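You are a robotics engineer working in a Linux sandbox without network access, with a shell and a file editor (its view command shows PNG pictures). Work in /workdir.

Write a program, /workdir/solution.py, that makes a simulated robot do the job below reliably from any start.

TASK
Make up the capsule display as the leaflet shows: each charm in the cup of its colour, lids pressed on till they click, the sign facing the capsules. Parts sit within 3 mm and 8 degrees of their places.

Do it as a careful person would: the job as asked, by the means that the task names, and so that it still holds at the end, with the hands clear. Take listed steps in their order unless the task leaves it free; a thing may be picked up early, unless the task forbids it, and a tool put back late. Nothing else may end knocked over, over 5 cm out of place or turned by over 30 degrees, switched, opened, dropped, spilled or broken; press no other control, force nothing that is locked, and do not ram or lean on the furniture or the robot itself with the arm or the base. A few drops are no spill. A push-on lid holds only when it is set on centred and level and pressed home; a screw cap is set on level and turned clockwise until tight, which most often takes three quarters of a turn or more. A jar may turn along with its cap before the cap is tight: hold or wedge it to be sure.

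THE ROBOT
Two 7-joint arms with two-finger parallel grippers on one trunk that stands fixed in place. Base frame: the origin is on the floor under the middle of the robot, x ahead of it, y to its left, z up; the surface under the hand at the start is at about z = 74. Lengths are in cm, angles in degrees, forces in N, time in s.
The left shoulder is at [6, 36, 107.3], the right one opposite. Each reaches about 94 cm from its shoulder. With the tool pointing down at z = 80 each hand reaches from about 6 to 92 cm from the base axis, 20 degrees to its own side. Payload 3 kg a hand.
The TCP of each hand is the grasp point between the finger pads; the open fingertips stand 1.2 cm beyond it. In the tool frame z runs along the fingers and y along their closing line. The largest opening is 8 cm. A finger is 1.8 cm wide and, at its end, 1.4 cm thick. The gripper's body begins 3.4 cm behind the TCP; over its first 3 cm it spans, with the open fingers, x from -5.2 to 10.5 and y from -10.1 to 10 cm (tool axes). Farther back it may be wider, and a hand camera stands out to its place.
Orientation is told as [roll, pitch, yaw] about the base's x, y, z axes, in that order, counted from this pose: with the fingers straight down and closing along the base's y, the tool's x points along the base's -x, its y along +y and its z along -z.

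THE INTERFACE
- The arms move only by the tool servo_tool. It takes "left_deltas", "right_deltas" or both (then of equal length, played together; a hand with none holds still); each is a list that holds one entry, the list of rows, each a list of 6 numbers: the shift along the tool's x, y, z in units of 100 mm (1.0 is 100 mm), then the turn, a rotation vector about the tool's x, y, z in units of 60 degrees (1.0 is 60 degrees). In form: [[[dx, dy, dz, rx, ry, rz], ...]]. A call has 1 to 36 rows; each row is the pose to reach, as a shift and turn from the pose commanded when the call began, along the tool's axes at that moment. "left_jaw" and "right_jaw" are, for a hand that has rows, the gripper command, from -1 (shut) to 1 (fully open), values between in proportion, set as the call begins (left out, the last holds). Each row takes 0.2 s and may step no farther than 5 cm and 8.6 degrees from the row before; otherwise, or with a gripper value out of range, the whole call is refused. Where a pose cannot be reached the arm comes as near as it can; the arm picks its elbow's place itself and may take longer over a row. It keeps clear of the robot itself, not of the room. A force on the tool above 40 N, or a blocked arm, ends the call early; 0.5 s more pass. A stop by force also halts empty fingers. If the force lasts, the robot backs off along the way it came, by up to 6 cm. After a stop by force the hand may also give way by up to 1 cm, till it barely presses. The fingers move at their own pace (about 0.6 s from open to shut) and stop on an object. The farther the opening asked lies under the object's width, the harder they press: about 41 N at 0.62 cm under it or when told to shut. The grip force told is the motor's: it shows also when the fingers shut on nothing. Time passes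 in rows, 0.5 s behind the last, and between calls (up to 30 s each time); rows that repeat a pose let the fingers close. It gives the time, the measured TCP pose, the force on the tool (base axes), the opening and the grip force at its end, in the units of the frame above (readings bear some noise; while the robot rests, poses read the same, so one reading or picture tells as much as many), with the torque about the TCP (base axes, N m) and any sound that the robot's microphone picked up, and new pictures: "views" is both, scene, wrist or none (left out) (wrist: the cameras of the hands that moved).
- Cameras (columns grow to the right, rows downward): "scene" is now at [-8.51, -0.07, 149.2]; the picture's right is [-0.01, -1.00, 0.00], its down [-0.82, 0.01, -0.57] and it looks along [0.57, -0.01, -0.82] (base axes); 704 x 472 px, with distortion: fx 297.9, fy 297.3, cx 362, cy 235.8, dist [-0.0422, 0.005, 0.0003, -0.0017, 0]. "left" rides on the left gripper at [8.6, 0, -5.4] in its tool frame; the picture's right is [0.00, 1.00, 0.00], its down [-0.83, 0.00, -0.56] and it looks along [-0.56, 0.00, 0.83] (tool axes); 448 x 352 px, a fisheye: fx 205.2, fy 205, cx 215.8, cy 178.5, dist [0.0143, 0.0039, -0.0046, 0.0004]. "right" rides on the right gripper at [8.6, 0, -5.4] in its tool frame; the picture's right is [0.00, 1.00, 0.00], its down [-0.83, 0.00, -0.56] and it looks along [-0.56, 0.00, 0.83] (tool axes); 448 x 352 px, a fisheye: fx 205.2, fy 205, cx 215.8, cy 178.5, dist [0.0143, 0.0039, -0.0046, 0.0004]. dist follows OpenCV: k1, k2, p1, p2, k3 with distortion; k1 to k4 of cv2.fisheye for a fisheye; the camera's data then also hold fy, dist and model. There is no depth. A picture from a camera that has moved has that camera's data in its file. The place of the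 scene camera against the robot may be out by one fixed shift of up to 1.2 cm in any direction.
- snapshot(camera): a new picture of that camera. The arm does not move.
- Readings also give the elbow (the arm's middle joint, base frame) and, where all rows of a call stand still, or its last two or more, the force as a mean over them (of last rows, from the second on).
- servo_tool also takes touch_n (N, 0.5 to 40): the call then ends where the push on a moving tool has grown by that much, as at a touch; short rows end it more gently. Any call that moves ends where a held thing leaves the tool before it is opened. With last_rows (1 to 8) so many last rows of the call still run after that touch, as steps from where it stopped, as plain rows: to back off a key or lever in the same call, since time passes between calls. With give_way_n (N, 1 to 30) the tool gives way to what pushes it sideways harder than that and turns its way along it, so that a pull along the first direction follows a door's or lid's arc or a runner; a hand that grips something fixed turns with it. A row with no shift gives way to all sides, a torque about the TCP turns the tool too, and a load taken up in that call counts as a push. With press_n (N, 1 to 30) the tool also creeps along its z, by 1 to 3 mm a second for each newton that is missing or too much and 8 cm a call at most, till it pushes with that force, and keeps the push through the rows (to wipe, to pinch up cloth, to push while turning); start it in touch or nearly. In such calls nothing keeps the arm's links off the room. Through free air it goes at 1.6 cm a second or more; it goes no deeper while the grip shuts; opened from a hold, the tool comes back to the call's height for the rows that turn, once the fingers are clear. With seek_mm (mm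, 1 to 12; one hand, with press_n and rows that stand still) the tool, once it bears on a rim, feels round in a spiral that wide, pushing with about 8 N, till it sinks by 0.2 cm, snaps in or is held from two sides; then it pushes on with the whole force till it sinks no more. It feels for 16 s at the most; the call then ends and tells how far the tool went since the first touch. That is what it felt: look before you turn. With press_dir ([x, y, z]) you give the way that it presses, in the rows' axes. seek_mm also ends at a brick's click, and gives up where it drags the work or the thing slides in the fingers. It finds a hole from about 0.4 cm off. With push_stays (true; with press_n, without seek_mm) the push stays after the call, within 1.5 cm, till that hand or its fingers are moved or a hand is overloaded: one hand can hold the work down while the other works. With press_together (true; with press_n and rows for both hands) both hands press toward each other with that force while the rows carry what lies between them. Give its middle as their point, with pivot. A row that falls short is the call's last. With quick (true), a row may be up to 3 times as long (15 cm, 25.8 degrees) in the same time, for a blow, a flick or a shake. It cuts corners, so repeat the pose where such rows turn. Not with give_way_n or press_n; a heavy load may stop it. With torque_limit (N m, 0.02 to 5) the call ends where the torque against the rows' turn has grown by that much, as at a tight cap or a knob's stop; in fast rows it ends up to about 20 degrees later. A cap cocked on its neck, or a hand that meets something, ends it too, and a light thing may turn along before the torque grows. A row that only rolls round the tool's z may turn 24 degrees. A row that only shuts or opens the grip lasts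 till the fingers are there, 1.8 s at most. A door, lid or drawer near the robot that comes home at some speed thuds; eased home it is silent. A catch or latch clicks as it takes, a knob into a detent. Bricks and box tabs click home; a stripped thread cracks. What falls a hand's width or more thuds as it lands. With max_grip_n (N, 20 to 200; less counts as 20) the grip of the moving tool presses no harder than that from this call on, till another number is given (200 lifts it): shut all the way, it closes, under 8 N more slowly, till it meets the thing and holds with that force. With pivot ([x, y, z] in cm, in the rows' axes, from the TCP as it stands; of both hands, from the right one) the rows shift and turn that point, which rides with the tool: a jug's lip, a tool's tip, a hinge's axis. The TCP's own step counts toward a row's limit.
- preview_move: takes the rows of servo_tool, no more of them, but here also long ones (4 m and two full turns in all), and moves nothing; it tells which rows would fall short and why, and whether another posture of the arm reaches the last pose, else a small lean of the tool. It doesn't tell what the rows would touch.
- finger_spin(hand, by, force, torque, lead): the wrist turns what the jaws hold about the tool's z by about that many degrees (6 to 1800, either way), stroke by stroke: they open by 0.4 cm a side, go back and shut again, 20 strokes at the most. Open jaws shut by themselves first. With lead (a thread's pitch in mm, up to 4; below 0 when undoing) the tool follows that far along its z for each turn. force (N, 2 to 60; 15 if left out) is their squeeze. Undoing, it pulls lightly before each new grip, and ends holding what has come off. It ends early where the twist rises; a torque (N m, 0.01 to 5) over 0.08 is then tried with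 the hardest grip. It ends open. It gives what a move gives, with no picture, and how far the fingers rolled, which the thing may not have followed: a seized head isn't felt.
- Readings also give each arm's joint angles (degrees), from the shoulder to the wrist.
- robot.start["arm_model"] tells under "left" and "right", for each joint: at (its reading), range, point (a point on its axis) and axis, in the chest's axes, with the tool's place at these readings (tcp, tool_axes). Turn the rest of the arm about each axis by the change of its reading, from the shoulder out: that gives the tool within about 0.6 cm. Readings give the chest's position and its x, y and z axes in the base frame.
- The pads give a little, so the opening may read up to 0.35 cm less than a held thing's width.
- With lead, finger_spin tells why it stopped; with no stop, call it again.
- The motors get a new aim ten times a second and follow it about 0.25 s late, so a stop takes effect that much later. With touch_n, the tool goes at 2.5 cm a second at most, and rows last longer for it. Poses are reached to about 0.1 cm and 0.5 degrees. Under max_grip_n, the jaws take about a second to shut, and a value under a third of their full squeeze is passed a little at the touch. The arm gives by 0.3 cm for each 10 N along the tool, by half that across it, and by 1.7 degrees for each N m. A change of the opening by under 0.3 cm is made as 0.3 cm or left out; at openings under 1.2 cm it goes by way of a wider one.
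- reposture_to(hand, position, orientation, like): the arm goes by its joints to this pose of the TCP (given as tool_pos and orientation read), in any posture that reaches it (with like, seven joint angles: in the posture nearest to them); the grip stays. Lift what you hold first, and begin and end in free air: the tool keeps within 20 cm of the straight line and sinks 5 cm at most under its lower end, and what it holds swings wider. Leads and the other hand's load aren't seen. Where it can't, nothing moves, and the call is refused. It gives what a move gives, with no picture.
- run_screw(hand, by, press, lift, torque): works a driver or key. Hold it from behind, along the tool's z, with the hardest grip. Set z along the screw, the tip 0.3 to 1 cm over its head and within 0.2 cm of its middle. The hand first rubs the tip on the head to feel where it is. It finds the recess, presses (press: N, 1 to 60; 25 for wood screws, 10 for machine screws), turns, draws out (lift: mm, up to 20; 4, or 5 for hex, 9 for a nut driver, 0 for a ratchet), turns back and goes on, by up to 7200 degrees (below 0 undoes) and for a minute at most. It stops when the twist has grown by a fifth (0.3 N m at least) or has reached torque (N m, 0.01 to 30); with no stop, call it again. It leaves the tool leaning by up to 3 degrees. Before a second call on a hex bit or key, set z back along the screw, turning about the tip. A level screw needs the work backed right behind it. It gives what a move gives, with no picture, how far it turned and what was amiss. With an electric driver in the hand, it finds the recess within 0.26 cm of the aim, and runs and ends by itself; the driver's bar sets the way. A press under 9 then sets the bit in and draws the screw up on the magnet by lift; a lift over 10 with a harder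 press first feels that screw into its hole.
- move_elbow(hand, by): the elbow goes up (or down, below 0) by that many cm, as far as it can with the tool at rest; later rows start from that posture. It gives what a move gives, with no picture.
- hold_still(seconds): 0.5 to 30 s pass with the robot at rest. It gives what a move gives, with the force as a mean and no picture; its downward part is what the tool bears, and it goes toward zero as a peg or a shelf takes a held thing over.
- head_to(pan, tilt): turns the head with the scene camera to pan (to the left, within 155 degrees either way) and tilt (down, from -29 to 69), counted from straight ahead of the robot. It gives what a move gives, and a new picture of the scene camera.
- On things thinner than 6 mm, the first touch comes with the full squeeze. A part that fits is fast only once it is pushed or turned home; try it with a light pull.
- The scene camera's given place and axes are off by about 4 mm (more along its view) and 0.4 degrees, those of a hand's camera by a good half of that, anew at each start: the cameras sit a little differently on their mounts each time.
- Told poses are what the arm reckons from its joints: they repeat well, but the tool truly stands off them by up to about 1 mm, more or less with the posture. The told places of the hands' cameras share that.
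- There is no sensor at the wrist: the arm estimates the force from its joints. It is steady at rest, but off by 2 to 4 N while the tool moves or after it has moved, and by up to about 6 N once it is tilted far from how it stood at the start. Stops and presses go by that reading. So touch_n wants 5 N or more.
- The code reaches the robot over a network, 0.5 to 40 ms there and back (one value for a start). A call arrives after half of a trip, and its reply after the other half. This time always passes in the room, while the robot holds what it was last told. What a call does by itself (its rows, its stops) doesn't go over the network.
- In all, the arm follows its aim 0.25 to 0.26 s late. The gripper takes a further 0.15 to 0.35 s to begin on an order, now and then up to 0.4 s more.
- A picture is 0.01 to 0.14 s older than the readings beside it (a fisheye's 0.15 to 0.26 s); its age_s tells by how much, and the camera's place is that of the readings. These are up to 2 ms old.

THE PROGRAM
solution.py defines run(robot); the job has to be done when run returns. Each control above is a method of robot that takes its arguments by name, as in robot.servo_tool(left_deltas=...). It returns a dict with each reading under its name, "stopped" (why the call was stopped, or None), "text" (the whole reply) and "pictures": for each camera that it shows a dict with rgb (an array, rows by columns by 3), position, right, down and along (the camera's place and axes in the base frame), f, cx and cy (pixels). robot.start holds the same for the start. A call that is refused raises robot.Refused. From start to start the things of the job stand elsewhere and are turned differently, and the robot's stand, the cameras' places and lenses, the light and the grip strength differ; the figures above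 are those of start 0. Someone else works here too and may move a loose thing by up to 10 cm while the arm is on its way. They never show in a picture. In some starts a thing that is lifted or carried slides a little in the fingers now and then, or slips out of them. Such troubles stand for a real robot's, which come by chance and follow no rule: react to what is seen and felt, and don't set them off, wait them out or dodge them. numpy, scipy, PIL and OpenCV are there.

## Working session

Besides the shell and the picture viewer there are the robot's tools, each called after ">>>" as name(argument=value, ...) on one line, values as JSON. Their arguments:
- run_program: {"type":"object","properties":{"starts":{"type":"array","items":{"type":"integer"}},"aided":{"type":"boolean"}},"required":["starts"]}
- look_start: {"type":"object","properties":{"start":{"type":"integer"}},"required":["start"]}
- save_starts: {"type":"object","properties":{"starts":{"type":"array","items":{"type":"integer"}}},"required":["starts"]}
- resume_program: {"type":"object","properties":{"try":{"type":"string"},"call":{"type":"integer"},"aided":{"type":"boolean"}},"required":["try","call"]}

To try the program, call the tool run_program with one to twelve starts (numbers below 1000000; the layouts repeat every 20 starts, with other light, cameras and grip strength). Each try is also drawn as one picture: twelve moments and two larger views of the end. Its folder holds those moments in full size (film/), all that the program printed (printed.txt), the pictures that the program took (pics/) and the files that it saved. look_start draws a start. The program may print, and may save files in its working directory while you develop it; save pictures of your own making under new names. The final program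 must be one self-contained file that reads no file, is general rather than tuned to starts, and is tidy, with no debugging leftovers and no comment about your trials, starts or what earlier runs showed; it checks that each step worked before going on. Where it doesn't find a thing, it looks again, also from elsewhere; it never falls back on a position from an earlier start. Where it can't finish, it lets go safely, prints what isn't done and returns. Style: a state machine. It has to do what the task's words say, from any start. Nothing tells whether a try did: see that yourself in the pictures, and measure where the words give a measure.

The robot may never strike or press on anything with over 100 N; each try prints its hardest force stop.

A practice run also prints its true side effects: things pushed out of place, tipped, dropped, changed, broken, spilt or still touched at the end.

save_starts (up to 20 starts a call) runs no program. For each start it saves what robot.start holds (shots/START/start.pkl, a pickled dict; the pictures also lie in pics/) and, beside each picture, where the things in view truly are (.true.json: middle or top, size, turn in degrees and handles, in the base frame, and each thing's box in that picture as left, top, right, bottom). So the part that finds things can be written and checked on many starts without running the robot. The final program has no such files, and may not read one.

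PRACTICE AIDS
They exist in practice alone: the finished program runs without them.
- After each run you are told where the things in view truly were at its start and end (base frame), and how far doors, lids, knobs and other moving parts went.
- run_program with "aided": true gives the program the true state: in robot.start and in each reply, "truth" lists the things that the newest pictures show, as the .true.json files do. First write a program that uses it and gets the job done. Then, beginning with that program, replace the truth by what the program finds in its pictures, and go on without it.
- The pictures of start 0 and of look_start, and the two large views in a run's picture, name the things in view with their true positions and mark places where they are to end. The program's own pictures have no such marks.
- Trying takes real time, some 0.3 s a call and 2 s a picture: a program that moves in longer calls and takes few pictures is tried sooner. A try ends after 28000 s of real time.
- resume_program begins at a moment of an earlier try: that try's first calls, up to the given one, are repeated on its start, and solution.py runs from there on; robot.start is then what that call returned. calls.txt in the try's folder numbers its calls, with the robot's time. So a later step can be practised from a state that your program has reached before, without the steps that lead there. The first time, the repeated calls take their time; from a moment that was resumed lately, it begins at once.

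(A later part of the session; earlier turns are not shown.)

View /workdir/v/m0.png

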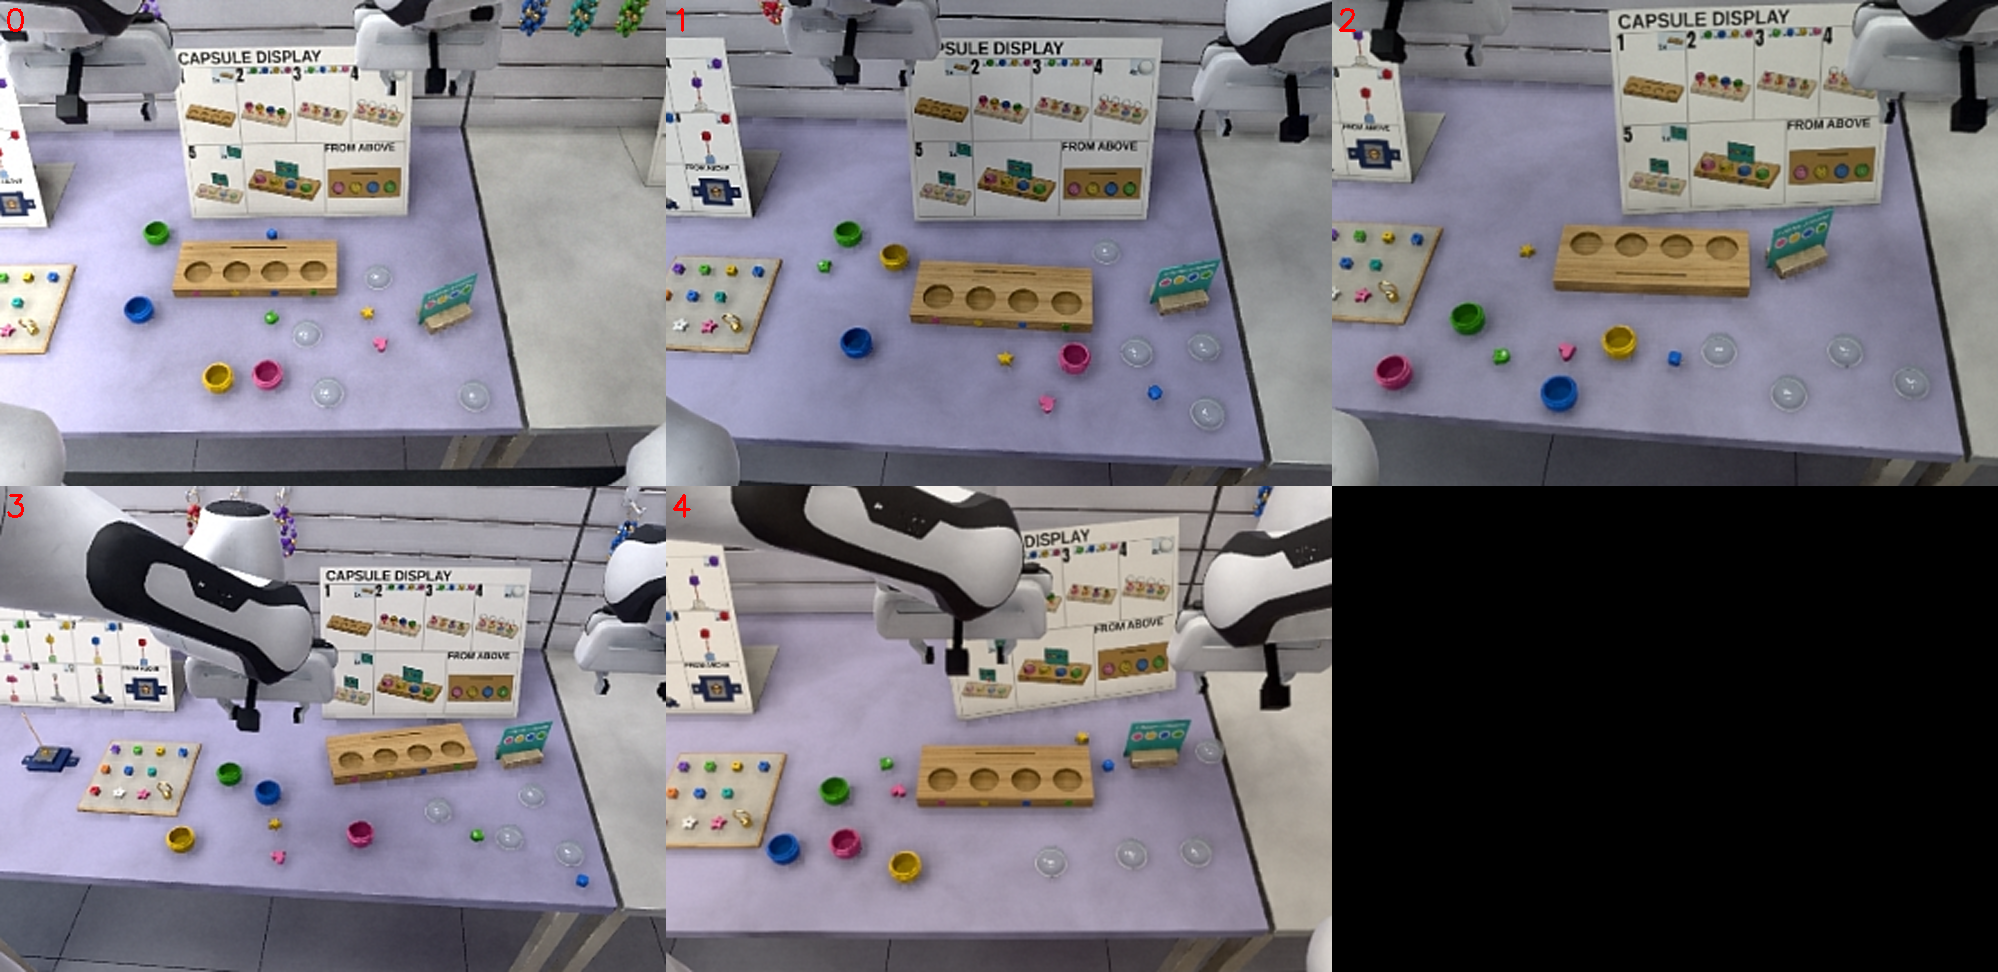

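View /workdir/v/m1.png

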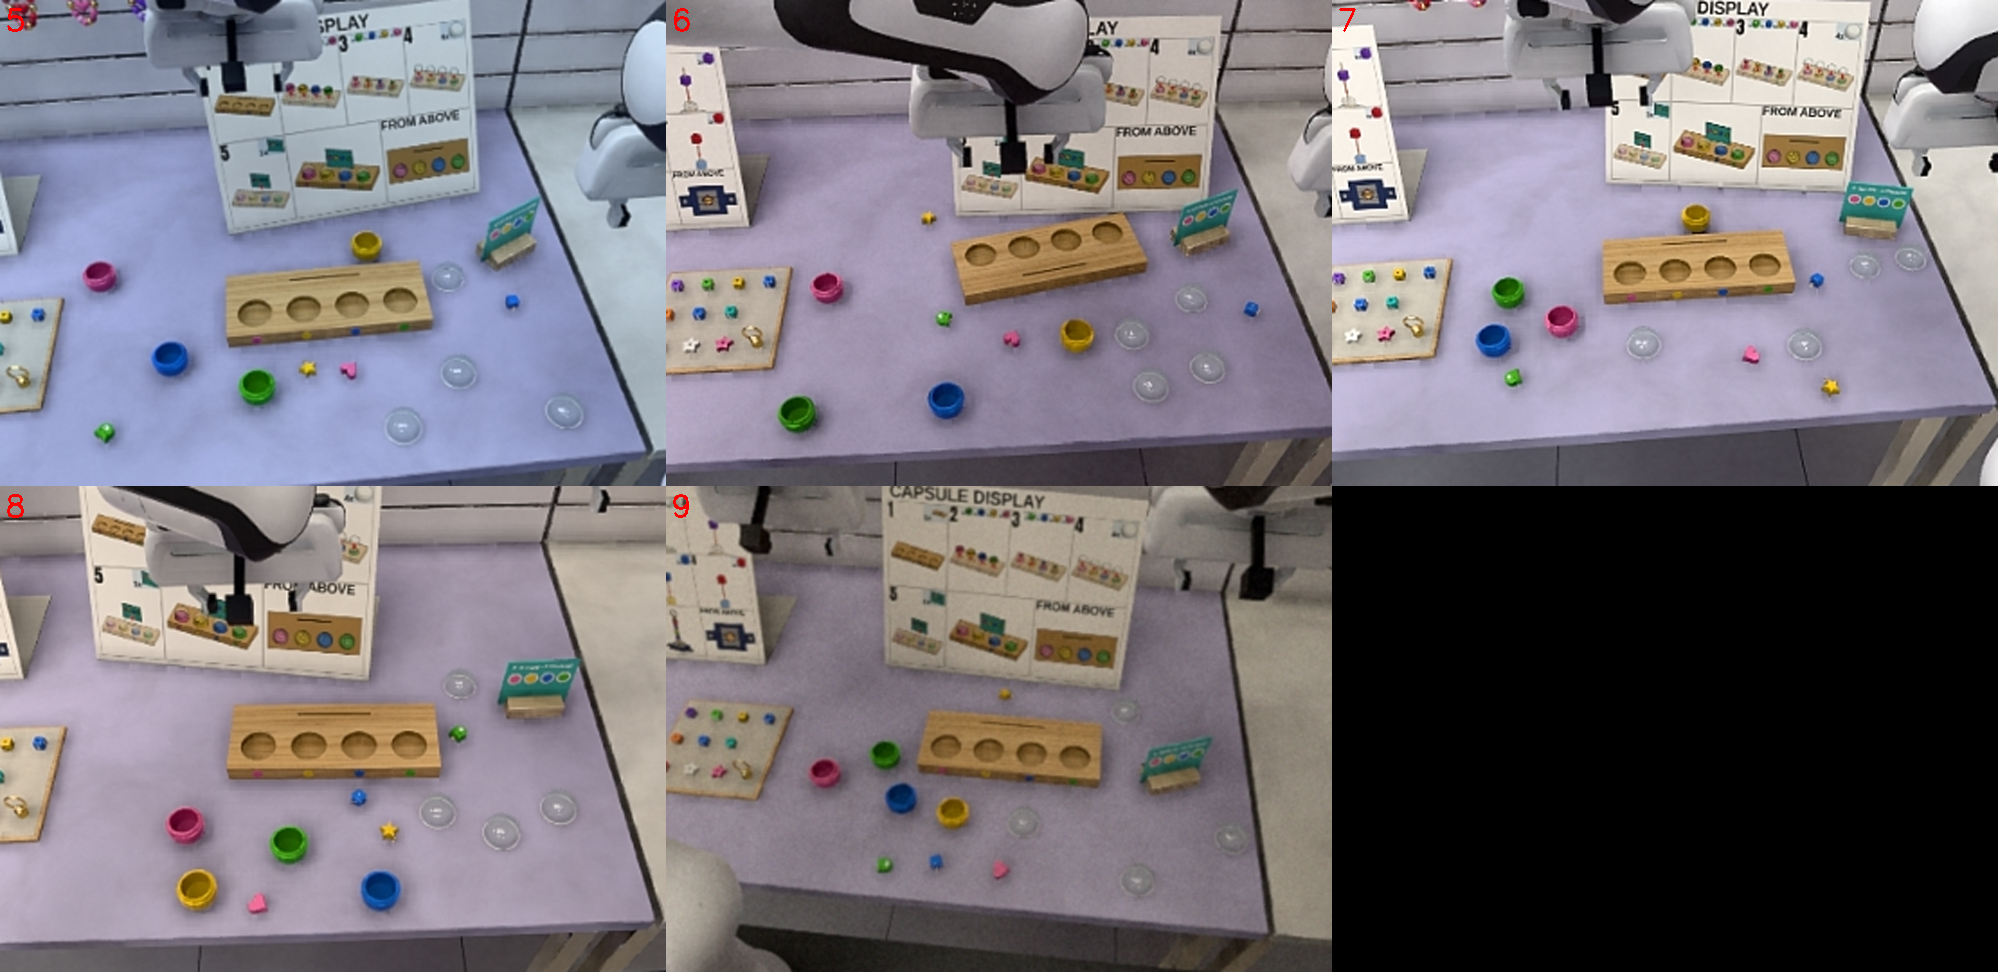

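```bash
cd /workdir; grep -E "==|block|sign |leaflet" survey.txt | grep -v "sign rest" | cut -c1-90; grep -vE "==|capsule|charm \[|sign rest|leaflet" survey.txt; grep charm survey.txt | awk '{print $1,$2}' | sort | uniq -c
```

```text
== 0 [53.1, 29.64, 107.74] [64.03, -12.35, 103.77] [-0.5, 55.6] (472, 704, 3) (352, 448, 3
    capsule display block [53.0, 15.2, 75.2] [28.4, 11.2, 2.5] -90.0 0 [74.0, 76.5] 
    capsule sign [42.9, -17.1, 78.8] [10.0, 0.3, 8.5] -65.0 0 [74.6, 83.1] 
    leaflet [76.1, 8.3, 87.3] [42.0, 19.3, 26.5] -90.0 0 [74.0, 100.5] 
== 1 [64.42, 24.46, 103.68] [59.13, -29.08, 101.14] [2.9, 54.3] (472, 704, 3) (352, 448, 3
    capsule display block [48.4, 5.6, 75.2] [28.4, 11.2, 2.5] -91.0 0 [74.0, 76.5] 
    capsule sign [49.8, -22.9, 78.8] [10.0, 0.3, 8.5] -74.0 0 [74.6, 83.1] 
== 2 [58.74, 35.27, 106.14] [51.73, -21.52, 106.1] [4.9, 54.0] (472, 704, 3) (352, 448, 3)
    capsule display block [55.2, 9.9, 75.2] [28.4, 11.2, 2.5] 92.0 0 [74.0, 76.5] 
    capsule sign [57.8, -11.5, 78.8] [10.0, 0.3, 8.5] -60.0 0 [74.6, 83.1] 
== 3 [51.61, 14.9, 99.24] [58.17, -38.85, 102.01] [3.1, 49.7] (472, 704, 3) (352, 448, 3) 
    capsule display block [69.3, -6.5, 75.2] [28.4, 11.2, 2.5] -77.0 0 [74.0, 76.5] 
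    capsule sign [70.7, -30.3, 78.8] [10.0, 0.3, 8.5] -74.0 0 [74.6, 83.1] 
== 4 [48.13, 5.99, 102.07] [46.56, -29.49, 98.61] [0.0, 55.0] (472, 704, 3) (352, 448, 3) 
    capsule display block [49.5, 1.0, 75.2] [28.4, 11.2, 2.5] -90.0 0 [74.0, 76.5] 
    capsule sign [54.6, -24.4, 78.8] [10.0, 0.3, 8.5] -85.0 0 [74.6, 83.1] 
    leaflet [76.4, -9.1, 87.3] [42.0, 19.3, 26.5] -78.0 0 [74.0, 100.5] 
== 5 [67.05, 4.74, 103.28] [37.86, -36.58, 105.11] [-5.8, 51.3] (472, 704, 3) (352, 448, 3
    capsule display block [54.5, -4.2, 75.2] [28.4, 11.2, 2.5] -89.0 0 [74.0, 76.5] 
    capsule sign [63.0, -32.5, 78.8] [10.0, 0.3, 8.5] -62.0 0 [74.6, 83.1] 
    leaflet [83.1, -9.4, 87.3] [42.0, 19.3, 26.5] -82.0 0 [74.0, 100.5] 
== 6 [52.04, -3.88, 104.54] [43.52, -41.95, 102.97] [-3.4, 51.3] (472, 704, 3) (352, 448, 
    capsule display block [64.0, -10.6, 75.2] [28.4, 11.2, 2.5] 100.0 0 [74.0, 76.5] 
    capsule sign [67.5, -35.4, 78.8] [10.0, 0.3, 8.5] -69.0 0 [74.6, 83.1] 
    leaflet [84.1, -17.5, 87.3] [42.0, 19.3, 26.5] -91.0 0 [74.0, 100.5] 
== 7 [57.97, 2.34, 106.56] [48.6, -38.02, 101.87] [-4.6, 51.4] (472, 704, 3) (352, 448, 3)
    capsule display block [59.5, -9.0, 75.2] [28.4, 11.2, 2.5] -90.0 0 [74.0, 76.5] 
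    capsule sign [67.0, -38.3, 78.8] [10.0, 0.3, 8.5] -103.0 0 [74.6, 83.1] 
== 8 [51.64, 9.39, 98.78] [57.24, -33.22, 106.76] [-1.9, 56.2] (472, 704, 3) (352, 448, 3)
    capsule display block [50.3, 0.9, 75.2] [28.4, 11.2, 2.5] -92.0 0 [74.0, 76.5] 
    capsule sign [56.9, -27.9, 78.8] [10.0, 0.3, 8.5] -88.0 0 [74.6, 83.1] 
    leaflet [74.8, 14.8, 87.3] [42.0, 19.3, 26.5] -99.0 0 [74.0, 100.5] 
== 9 [57.72, 35.02, 104.3] [49.67, -18.26, 108.45] [5.6, 56.8] (472, 704, 3) (352, 448, 3)
    capsule display block [49.5, 6.0, 75.2] [28.4, 11.2, 2.5] -90.0 0 [74.0, 76.5] 
    capsule sign [46.9, -19.2, 78.8] [10.0, 0.3, 8.5] -70.0 0 [74.6, 83.1] 
== 10 [50.7, 13.02, 102.76] [43.34, -28.68, 104.39] [-3.9, 57.8] (472, 704, 3) (352, 448, 
    capsule display block [47.1, -1.8, 75.2] [28.4, 11.2, 2.5] 92.0 0 [74.0, 76.5] 
    capsule sign [42.6, -23.9, 78.8] [10.0, 0.3, 8.5] -82.0 0 [74.6, 83.1] 
== 11 [59.91, 26.11, 104.45] [61.81, -20.87, 99.95] [0.1, 54.0] (472, 704, 3) (352, 448, 3
    capsule display block [54.4, 11.0, 75.2] [28.4, 11.2, 2.5] 90.0 0 [74.0, 76.5] 
    capsule sign [48.4, -18.3, 78.8] [10.0, 0.3, 8.5] -85.0 0 [74.6, 83.1] 
    leaflet [74.8, 11.5, 87.3] [42.0, 19.3, 26.5] -86.0 0 [74.0, 100.5] 
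== 12 [62.81, 11.41, 106.06] [58.42, -30.77, 104.8] [-5.9, 50.3] (472, 704, 3) (352, 448, 
    capsule display block [60.3, -9.1, 75.2] [28.4, 11.2, 2.5] -90.0 0 [74.0, 76.5] 
    capsule sign [57.5, -34.3, 78.8] [10.0, 0.3, 8.5] -78.0 0 [74.6, 83.1] 
    leaflet [86.1, -2.0, 87.3] [42.0, 19.3, 26.5] -85.0 0 [74.0, 100.5] 
== 13 [65.27, 16.59, 108.36] [52.62, -33.23, 107.96] [-6.8, 56.8] (472, 704, 3) (352, 448,
    capsule display block [53.4, -3.0, 75.2] [28.4, 11.2, 2.5] 91.0 0 [74.0, 76.5] 
    capsule sign [48.2, -26.6, 78.8] [10.0, 0.3, 8.5] -90.0 0 [74.6, 83.1] 
== 14 [62.09, 27.24, 102.79] [58.01, -13.72, 104.45] [8.3, 53.3] (472, 704, 3) (352, 448, 
    capsule display block [57.0, 18.2, 75.2] [28.4, 11.2, 2.5] -79.0 0 [74.0, 76.5] 
    capsule sign [61.5, -8.0, 78.8] [10.0, 0.3, 8.5] -86.0 0 [74.6, 83.1] 
    leaflet [78.7, 16.6, 87.3] [42.0, 19.3, 26.5] -89.0 0 [74.0, 100.5] 
== 15 [50.67, 36.69, 108.06] [47.96, -7.17, 101.24] [13.2, 57.2] (472, 704, 3) (352, 448, 
    capsule display block [50.9, 11.6, 75.2] [28.4, 11.2, 2.5] -93.0 0 [74.0, 76.5] 
    capsule sign [56.0, -13.8, 78.8] [10.0, 0.3, 8.5] -84.0 0 [74.6, 83.1] 
== 16 [53.57, 25.94, 107.39] [65.46, -24.54, 106.91] [6.0, 53.6] (472, 704, 3) (352, 448, 
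    capsule display block [56.7, 12.4, 75.2] [28.4, 11.2, 2.5] 89.0 0 [74.0, 76.5] 
    capsule sign [57.1, -17.2, 78.8] [10.0, 0.3, 8.5] -73.0 0 [74.6, 83.1] 
== 17 [49.1, 30.09, 99.92] [49.6, -20.85, 100.22] [8.4, 55.1] (472, 704, 3) (352, 448, 3) 
    capsule display block [56.3, 4.1, 75.2] [28.4, 11.2, 2.5] -94.0 0 [74.0, 76.5] 
    capsule sign [51.2, -17.5, 78.8] [10.0, 0.3, 8.5] -84.0 0 [74.6, 83.1] 
== 18 [55.36, 17.45, 100.55] [56.45, -33.96, 104.55] [-5.4, 47.1] (472, 704, 3) (352, 448,
    capsule display block [64.3, -12.7, 75.2] [28.4, 11.2, 2.5] -22.0 0 [74.0, 76.5] 
    capsule sign [74.8, -34.6, 78.8] [10.0, 0.3, 8.5] -54.0 0 [74.6, 83.1] 
== 19 [49.44, 17.45, 98.59] [60.77, -30.22, 103.19] [-6.4, 49.0] (472, 704, 3) (352, 448, 
    capsule display block [62.0, -2.0, 75.2] [28.4, 11.2, 2.5] -89.0 0 [74.0, 76.5] 
    capsule sign [74.9, -22.7, 78.8] [10.0, 0.3, 8.5] -108.0 0 [74.6, 83.1] 
    bead cluster keyring [89.9, -35.0, 104.3] [4.9, 12.7, 2.8] -96.0 90 [98.0, 110.7] 
    bead loop [89.9, 29.5, 104.1] [5.0, 13.2, 1.3] -86.0 90 [97.4, 110.7] 
    cracked bead [56.1, 46.6, 75.6] [1.4, 1.4, 1.4] -95.0 0 [74.9, 76.3] 
    screw-on key ring [54.9, 36.5, 77.0] [2.8, 1.5, 4.1] -90.0 0 [74.9, 79.0] 
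    bead loop [94.9, 19.5, 104.1] [5.0, 13.2, 1.3] -86.0 90 [97.4, 110.7] 
    cracked bead [61.1, 31.6, 75.6] [1.4, 1.4, 1.4] -95.0 0 [74.9, 76.3] 
    bead loop [89.9, 38.5, 104.1] [5.0, 13.2, 1.3] -91.0 90 [97.4, 110.7] 
    cracked bead [51.1, 46.6, 75.6] [1.4, 1.4, 1.4] -95.0 0 [74.9, 76.3] 
    cracked bead [51.1, 36.6, 75.6] [1.4, 1.4, 1.4] -95.0 0 [74.9, 76.3] 
    bead loop [89.9, 24.5, 104.1] [5.0, 13.2, 1.3] -86.0 90 [97.4, 110.7] 
    bead loop [89.9, 33.5, 104.1] [5.0, 13.2, 1.3] -91.0 90 [97.4, 110.7] 
    cracked bead [51.1, 51.6, 75.6] [1.4, 1.4, 1.4] -95.0 0 [74.9, 76.3] 
    bead cluster keyring [94.9, -40.0, 104.3] [4.9, 12.7, 2.8] -96.0 90 [98.0, 110.7] 
    screw-on key ring [44.9, 41.5, 77.0] [2.8, 1.5, 4.1] -90.0 0 [74.9, 79.0] 
    screw-on key ring [59.9, 31.5, 77.0] [2.8, 1.5, 4.1] -90.0 0 [74.9, 79.0] 
    star bead [60.0, 36.2, 75.4] [2.5, 2.4, 0.9] -90.0 0 [74.9, 75.8] 
    screw-on key ring [49.9, 41.5, 77.0] [2.8, 1.5, 4.1] -90.0 0 [74.9, 79.0] 
     20 bear charm
     20 dice charm
     20 heart charm
     20 star charm
```

View /workdir/v/m2.png

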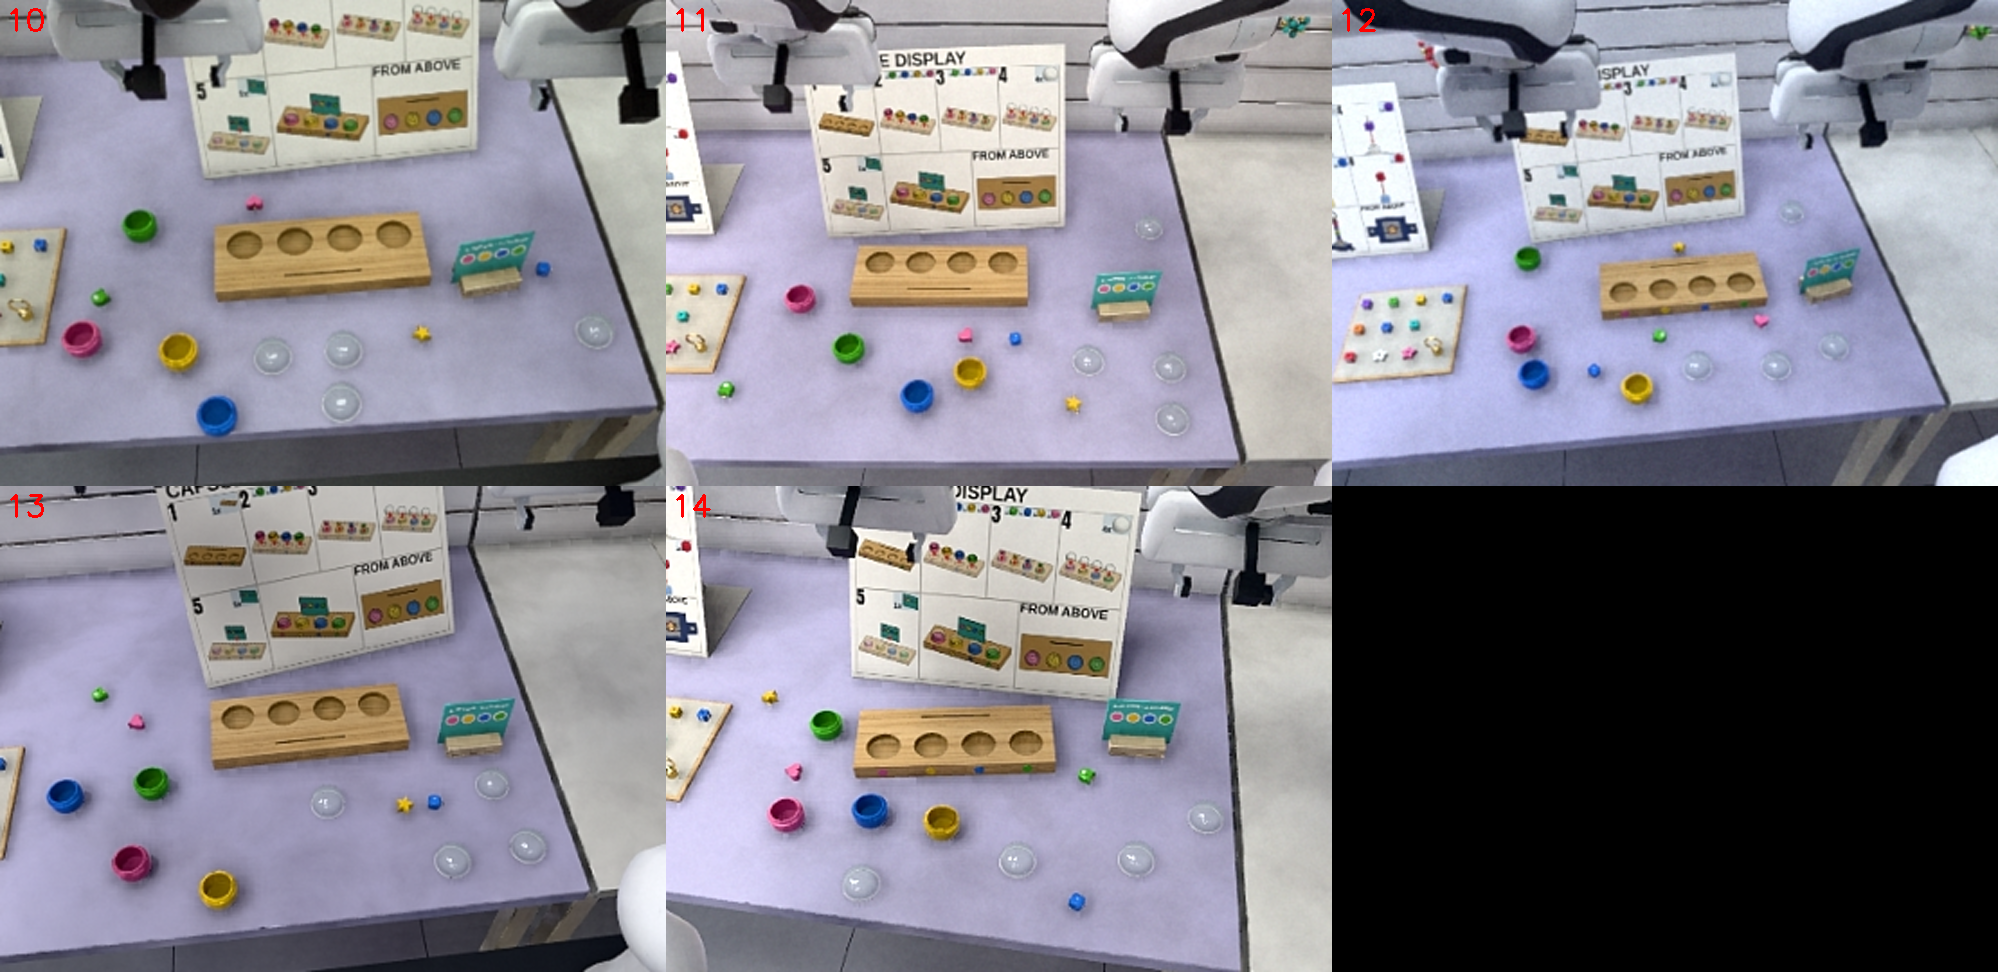

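View /workdir/v/m3.png

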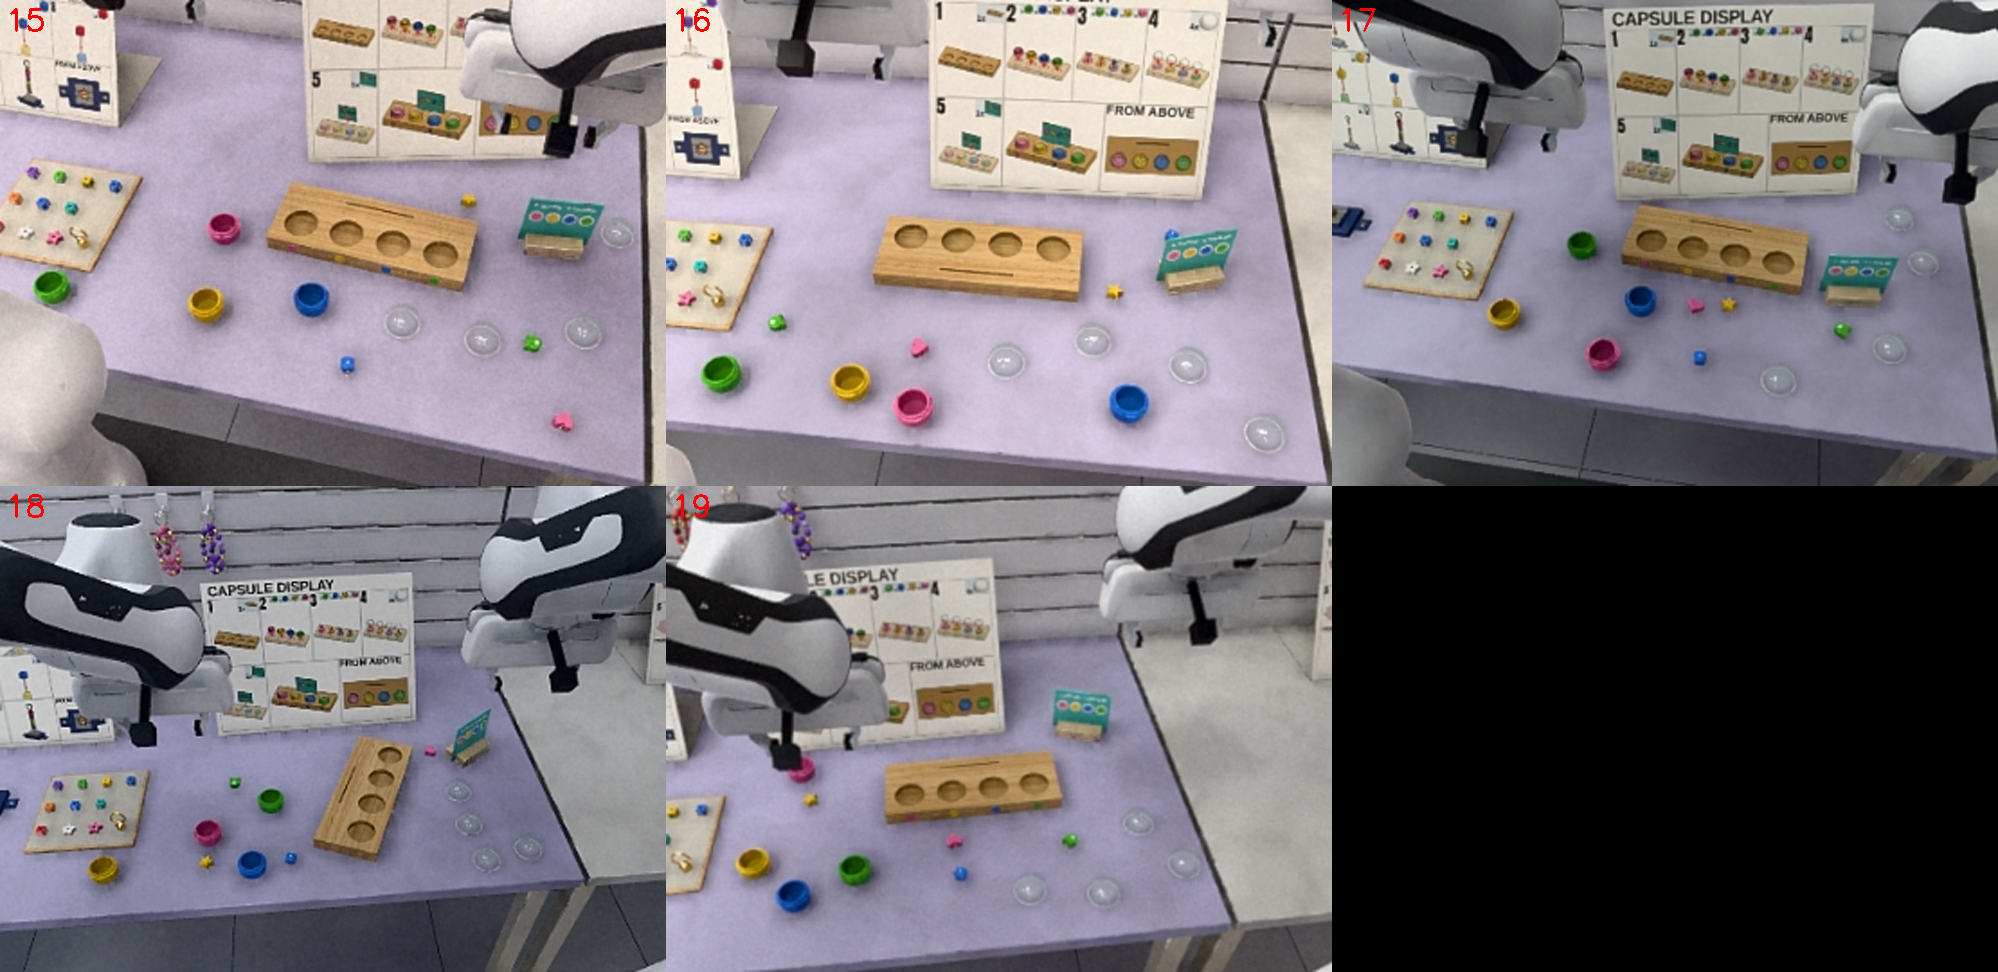

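```bash
cd /workdir; mkdir -p dev; cat > dev/base.py <<'E'
import math, pickle
import numpy as np, cv2
from scipy.spatial.transform import Rotation as Rot

R_DOWN = np.diag([-1.0, 1.0, -1.0])
def rpy(r,p,y): return Rot.from_euler('xyz',[r,p,y],degrees=True).as_matrix()@R_DOWN
class Bot:
    def __init__(s, robot):
        s.r=robot; s.last=dict(robot.start); s.log=[]
    def upd(s,rep):
        s.last.update(rep); s.rep=rep
        return rep
    def pose(s,h):
        return np.array(s.last[h+'_tool_pos'],float), rpy(*s.last[h+'_orientation'])
    def move(s,h,p=None,R=None,step=4.0,turn=7.5,hold=0,jaw=None,**kw):
        p0,R0=s.pose(h)
        p=p0 if p is None else np.array(p,float); R=R0 if R is None else R
        d=R0.T@(p-p0); rv=Rot.from_matrix(R0.T@R).as_rotvec(degrees=True)
        n=max(1,math.ceil(np.linalg.norm(d)/step),math.ceil(np.linalg.norm(rv)/turn))
        if n+hold>36:
            s.move(h,(p+p0)/2,R0@Rot.from_rotvec(rv/2,degrees=True).as_matrix(),step,turn,jaw=jaw)
            return s.move(h,p,R,step,turn,hold,**kw)
        rows=[[*(d*k/n/10),*(rv*k/n/60)] for k in range(1,n+1)]
        rows+= [rows[-1]]*hold
        a={h+'_deltas':[[[float(v) for v in r] for r in rows]]}
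        if jaw is not None: a[h+'_jaw']=jaw
        return s.upd(s.r.servo_tool(**a,**kw))
    def snap(s,cam,tag=''):
        rep=s.r.snapshot(camera=cam)
        pic=rep['pictures'][cam]
        s.log.append(dict(tag=tag,cam=cam,pic=pic,state={k:v for k,v in s.last.items() if k not in('pictures','arm_model')},truth=rep.get('truth')))
        return pic
    def save(s): pickle.dump(s.log,open('log.pkl','wb'))
    def show(s,h,tag=''):
        l=s.last
        print(tag,'t',l['time'],l[h+'_tool_pos'],l[h+'_orientation'],'F',l[h+'_force'],'w',l[h+'_grip_width'],l[h+'_finger_force'],'stop',s.rep.get('stopped'))
E
cat > dev/e1.py <<'E'
def run(robot):
    b=Bot(robot)
    print([m for m in dir(robot) if not m.startswith('_')])
    L,Rr='left','right'
    b.move(Rr,[50,-35,104]); 
    rep=b.move(L,[60,8,95],rpy(0,-35,0),hold=2); print(rep['text']); print(rep.keys())
    b.snap(L,'leaf')
    for y,z in ((20,92),(8,92),(-3,92),(20,82.5),(8,82.5),(-3,82.5)):
        b.move(L,[63.5+(z-82.5)*0.35,y,z+1],rpy(0,-35,0),hold=2); b.show(L); b.snap(L,'leaf')
    b.move(L,[56,15,88],rpy(0,0,0),hold=2); b.snap(L,'block')
    b.move(L,[52,18,80],rpy(0,0,0),hold=2); b.snap(L,'block')
    b.move(L,[62,15,81],rpy(0,0,0),hold=2); b.snap(L,'block')
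    b.move(L,[37,16,81],rpy(0,0,0),hold=2); b.snap(L,'cups')
    b.move(L,[31,19.3,79],rpy(0,0,0),hold=2); b.snap(L,'cups')
    b.move(L,[31,19.3,75.6],rpy(0,0,0),hold=2); b.snap(L,'cups');b.show(L)
    b.move(L,[31,19.3,82],rpy(0,0,0),hold=2)
    b.move(L,[44,8,79],rpy(0,0,0),hold=2); b.snap(L,'lid')
    b.move(L,[50,35,100]);
    b.move(Rr,[46,-5,90],rpy(0,0,0),hold=2); 
    b.move(Rr,[46,-5,80],rpy(0,0,0),hold=2); b.snap(Rr,'charms')
    b.move(Rr,[28.5,2.4,80],rpy(0,0,0),hold=2); b.snap(Rr,'lid')
    b.move(Rr,[28.5,2.4,75.6],rpy(0,0,0),hold=2); b.snap(Rr,'lid')
    b.move(Rr,[28.5,2.4,88],rpy(0,0,0),hold=2);
    b.move(Rr,[43,-17,88],rpy(0,0,25),hold=2); b.snap(Rr,'sign')
    b.move(Rr,[43,-17,88],rpy(0,0,115),hold=2); b.snap(Rr,'sign'); b.show(Rr)
    b.move(Rr,[43,-17,88],rpy(0,0,170),hold=2); b.snap(Rr,'sign'); b.show(Rr)
    b.move(Rr,[50,-35,104],rpy(0,0,90)); b.snap('scene')
    b.save()
E
cat dev/base.py dev/e1.py > solution.py
```

```text
(no output)
```

>>> run_program(starts=[0], aided=true)

```text
start 0: the program ran to its end; ended at 51 s after 47 calls; force stops 1, the hardest at 40 N; side effects: none; picture: runs/003_start0/film.png
truly, at the start (base frame, cm): capsule display block middle [53.0, 15.2, 75.2], turned -90.0 degrees; capsule cup middle [31.1, 11.8, 75.3], turned 173.0 degrees; heart charm middle [37.2, -6.4, 74.6], turned 31.0 degrees; capsule cup middle [30.6, 19.3, 75.3], turned 88.0 degrees; star charm middle [43.1, -4.2, 74.6], turned 62.0 degrees; capsule cup middle [43.9, 34.6, 75.3], turned -32.0 degrees; dice charm middle [61.5, 13.3, 74.8], turned -133.0 degrees; capsule cup middle [61.6, 35.0, 75.3], turned 69.0 degrees; bear charm middle [42.5, 12.1, 74.6], turned -138.0 degrees; capsule sign middle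 [42.9, -17.1, 78.8], turned -65.0 degrees; capsule lid middle [28.5, 2.4, 75.3], turned 81.0 degrees; capsule lid middle [39.3, 6.0, 75.3], turned -5.0 degrees; capsule lid middle [51.1, -6.4, 75.3], turned 112.0 degrees; capsule lid middle [27.7, -20.2, 75.3], turned -53.0 degrees; leaflet middle [76.1, 8.3, 87.3], turned -90.0 degrees; bead cluster keyring middle [89.9, -35.0, 104.3], turned -96.0 degrees
truly, at the end (base frame, cm): capsule display block middle [53.0, 15.2, 75.2], turned -90.0 degrees; capsule cup middle [31.2, 11.5, 75.3], turned 172.0 degrees; heart charm middle [37.2, -6.4, 74.6], turned 31.0 degrees; capsule cup middle [30.6, 19.3, 75.3], turned 88.0 degrees; star charm middle [43.1, -4.2, 74.6], turned 62.0 degrees; capsule cup middle [43.9, 34.6, 75.3], turned -32.0 degrees; dice charm middle [61.5, 13.3, 74.8], turned -133.0 degrees; capsule cup middle [61.6, 35.0, 75.3], turned 69.0 degrees; bear charm middle [42.5, 12.1, 74.6], turned -138.0 degrees; capsule sign middle [42.9, -17.1, 78.8], turned -65.0 degrees; capsule lid middle [28.5, 2.4, 75.3], turned 81.0 degrees; capsule lid middle [39.3, 6.0, 75.3], turned -5.0 degrees; capsule lid middle [51.1, -6.4, 75.3], turned 112.0 degrees; capsule lid middle [27.7, -20.2, 75.3], turned -53.0 degrees; cracked bead middle [51.1, 51.6, 75.6], turned -95.0 degrees; screw-on key ring middle [39.9, 51.5, 77.0], turned -90.0 degrees
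['Refused', 'start']
time: 4.3
left_tool_pos: [59.93, 8.04, 94.96]
left_orientation: [-0.2, -34.9, 0.2]
left_force: [-0.4, 2.0, -1.8]
left_mean force: [-0.13, 1.55, -2.05]
left_torque: [-0.06, -0.23, -0.13]
left_grip_width: 7.99
left_finger_force: 0.0
left_joint angles: [13.3, 13.4, 11.9, 127.6, -68.7, 17.4, 87.2]
left_elbow: [20.4, 30.89, 136.21]
right_tool_pos: [50.01, -35.0, 103.99]
right_orientation: [0.0, 0.0, -0.1]
right_force: [0.3, -0.7, 0.4]
right_mean force: [0.15, -0.77, 0.57]
right_torque: [-0.17, 0.08, 0.01]
right_grip_width: 7.99
right_finger_force: 0.1
right_joint angles: [7.0, -16.4, -5.5, 141.3, -1.9, 55.1, 2.9]
right_elbow: [4.98, -36.9, 139.9]
left joints allow a turn about the tool's z of: [300.0, -30.0]
chest position: [0.0, 0.01, 107.29]
chest axes: [[1.0, -0.0001, 0.0], [0.0001, 1.0, 0.0001], [0.0, -0.0001, 1.0]]
head pan, tilt: [-0.5, 55.6]
dict_keys(['stopped', 'text', 'time', 'left_tool_pos', 'left_orientation', 'left_force', 'left_mean force', 'left_torque', 'left_grip_width', 'left_finger_force', 'left_joint angles', 'left_elbow', 'right_tool_pos', 'right_orientation', 'right_force', 'right_mean force', 'right_torque', 'right_grip_width', 'right_finger_force', 'right_joint angles', 'right_elbow', "left joints allow a turn about the tool's z of", 'chest position', 'chest axes', 'head pan, tilt', 'truth', 'pictures'])
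 t 6.0 [66.87, 19.97, 93.12] [0.4, -35.3, -0.4] F [1.4, 2.4, -0.8] w 7.99 0.2 stop None
 t 7.5 [66.81, 7.97, 93.04] [-0.1, -34.8, 0.0] F [2.0, 1.6, -1.8] w 7.99 0.1 stop None
 t 9.0 [66.88, -3.0, 93.02] [0.0, -35.1, 0.2] F [3.2, -0.6, 0.2] w 7.99 0.0 stop None
 t 11.3 [63.54, 20.04, 83.51] [0.0, -35.1, 0.2] F [1.5, 0.4, 0.5] w 7.99 0.1 stop None
 t 13.1 [63.42, 7.95, 83.49] [0.1, -34.9, -0.3] F [0.4, 0.6, 0.2] w 7.99 0.0 stop None
 t 14.6 [63.49, -2.99, 83.52] [0.0, -34.9, -0.3] F [0.6, 0.7, -2.0] w 7.99 0.1 stop None
 t 24.1 [31.07, 19.07, 77.67] [-0.7, -0.2, 0.2] F [1.1, 0.2, 0.6] w 7.99 0.0 stop stopped in row 2 (left hand): the force on the tool passed its limit at 40 N (the readings are from after the stop); the commanded pose is now the measured one
 t 45.3 [43.01, -16.97, 88.0] [0.0, 0.2, 114.9] F [-1.0, 0.7, 0.1] w 7.99 0.1 stop None
 t 47.8 [43.0, -17.05, 88.01] [-0.1, -0.3, 170.1] F [-1.3, -0.4, 0.5] w 7.99 0.1 stop None
```

```bash
cd /workdir; ls runs/003_start0 runs/003_start0/pics | head -60; cat > dev/mont.py <<'E'
import sys,pickle,cv2,numpy as np
# usage: mont.py log.pkl out idx,idx,... scale cols [rot]
log=pickle.load(open(sys.argv[1],'rb')); idx=[int(i) for i in sys.argv[3].split(',')]; sc=float(sys.argv[4]); cols=int(sys.argv[5])
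ims=[]
for i in idx:
    im=log[i]['pic']['rgb'][...,::-1]
    if len(sys.argv)>6: im=im[::-1,::-1]
    im=cv2.resize(np.ascontiguousarray(im),(int(448*sc),int(352*sc)),interpolation=cv2.INTER_CUBIC)
    cv2.putText(im,f"{i} {log[i].get('tag','')}",(5,22),0,0.7,(0,0,255),2); ims.append(im)
while len(ims)%cols: ims.append(ims[0]*0)
cv2.imwrite(sys.argv[2],np.vstack([np.hstack(ims[k:k+cols]) for k in range(0,len(ims),cols)]))
E
python3 dev/mont.py runs/003_start0/log.pkl v/a.png 1,2,3,4,5,6 1.5 3 r; python3 dev/mont.py runs/003_start0/log.pkl v/b.png 7,8,9,10,11,12 1.5 3 r;  python3 dev/mont.py runs/003_start0/log.pkl v/c.png 13,14,16,17,18,19 1.5 3 r
```

```text
runs/003_start0:
calls.txt
film
film.png
log.pkl
pics
printed.txt
solution.py

runs/003_start0/pics:
000_left.json
000_left.png
000_right.json
000_right.png
000_scene.json
000_scene.png
003_left.json
003_left.png
006_left.json
006_left.png
008_left.json
008_left.png
010_left.json
010_left.png
013_left.json
013_left.png
015_left.json
015_left.png
017_left.json
017_left.png
020_left.json
020_left.png
022_left.json
022_left.png
024_left.json
024_left.png
027_left.json
027_left.png
029_left.json
029_left.png
031_left.json
031_left.png
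035_left.json
035_left.png
040_right.json
040_right.png
042_right.json
042_right.png
044_right.json
044_right.png
048_right.json
048_right.png
051_right.json
051_right.png
053_right.json
053_right.png
056_scene.json
056_scene.png
```

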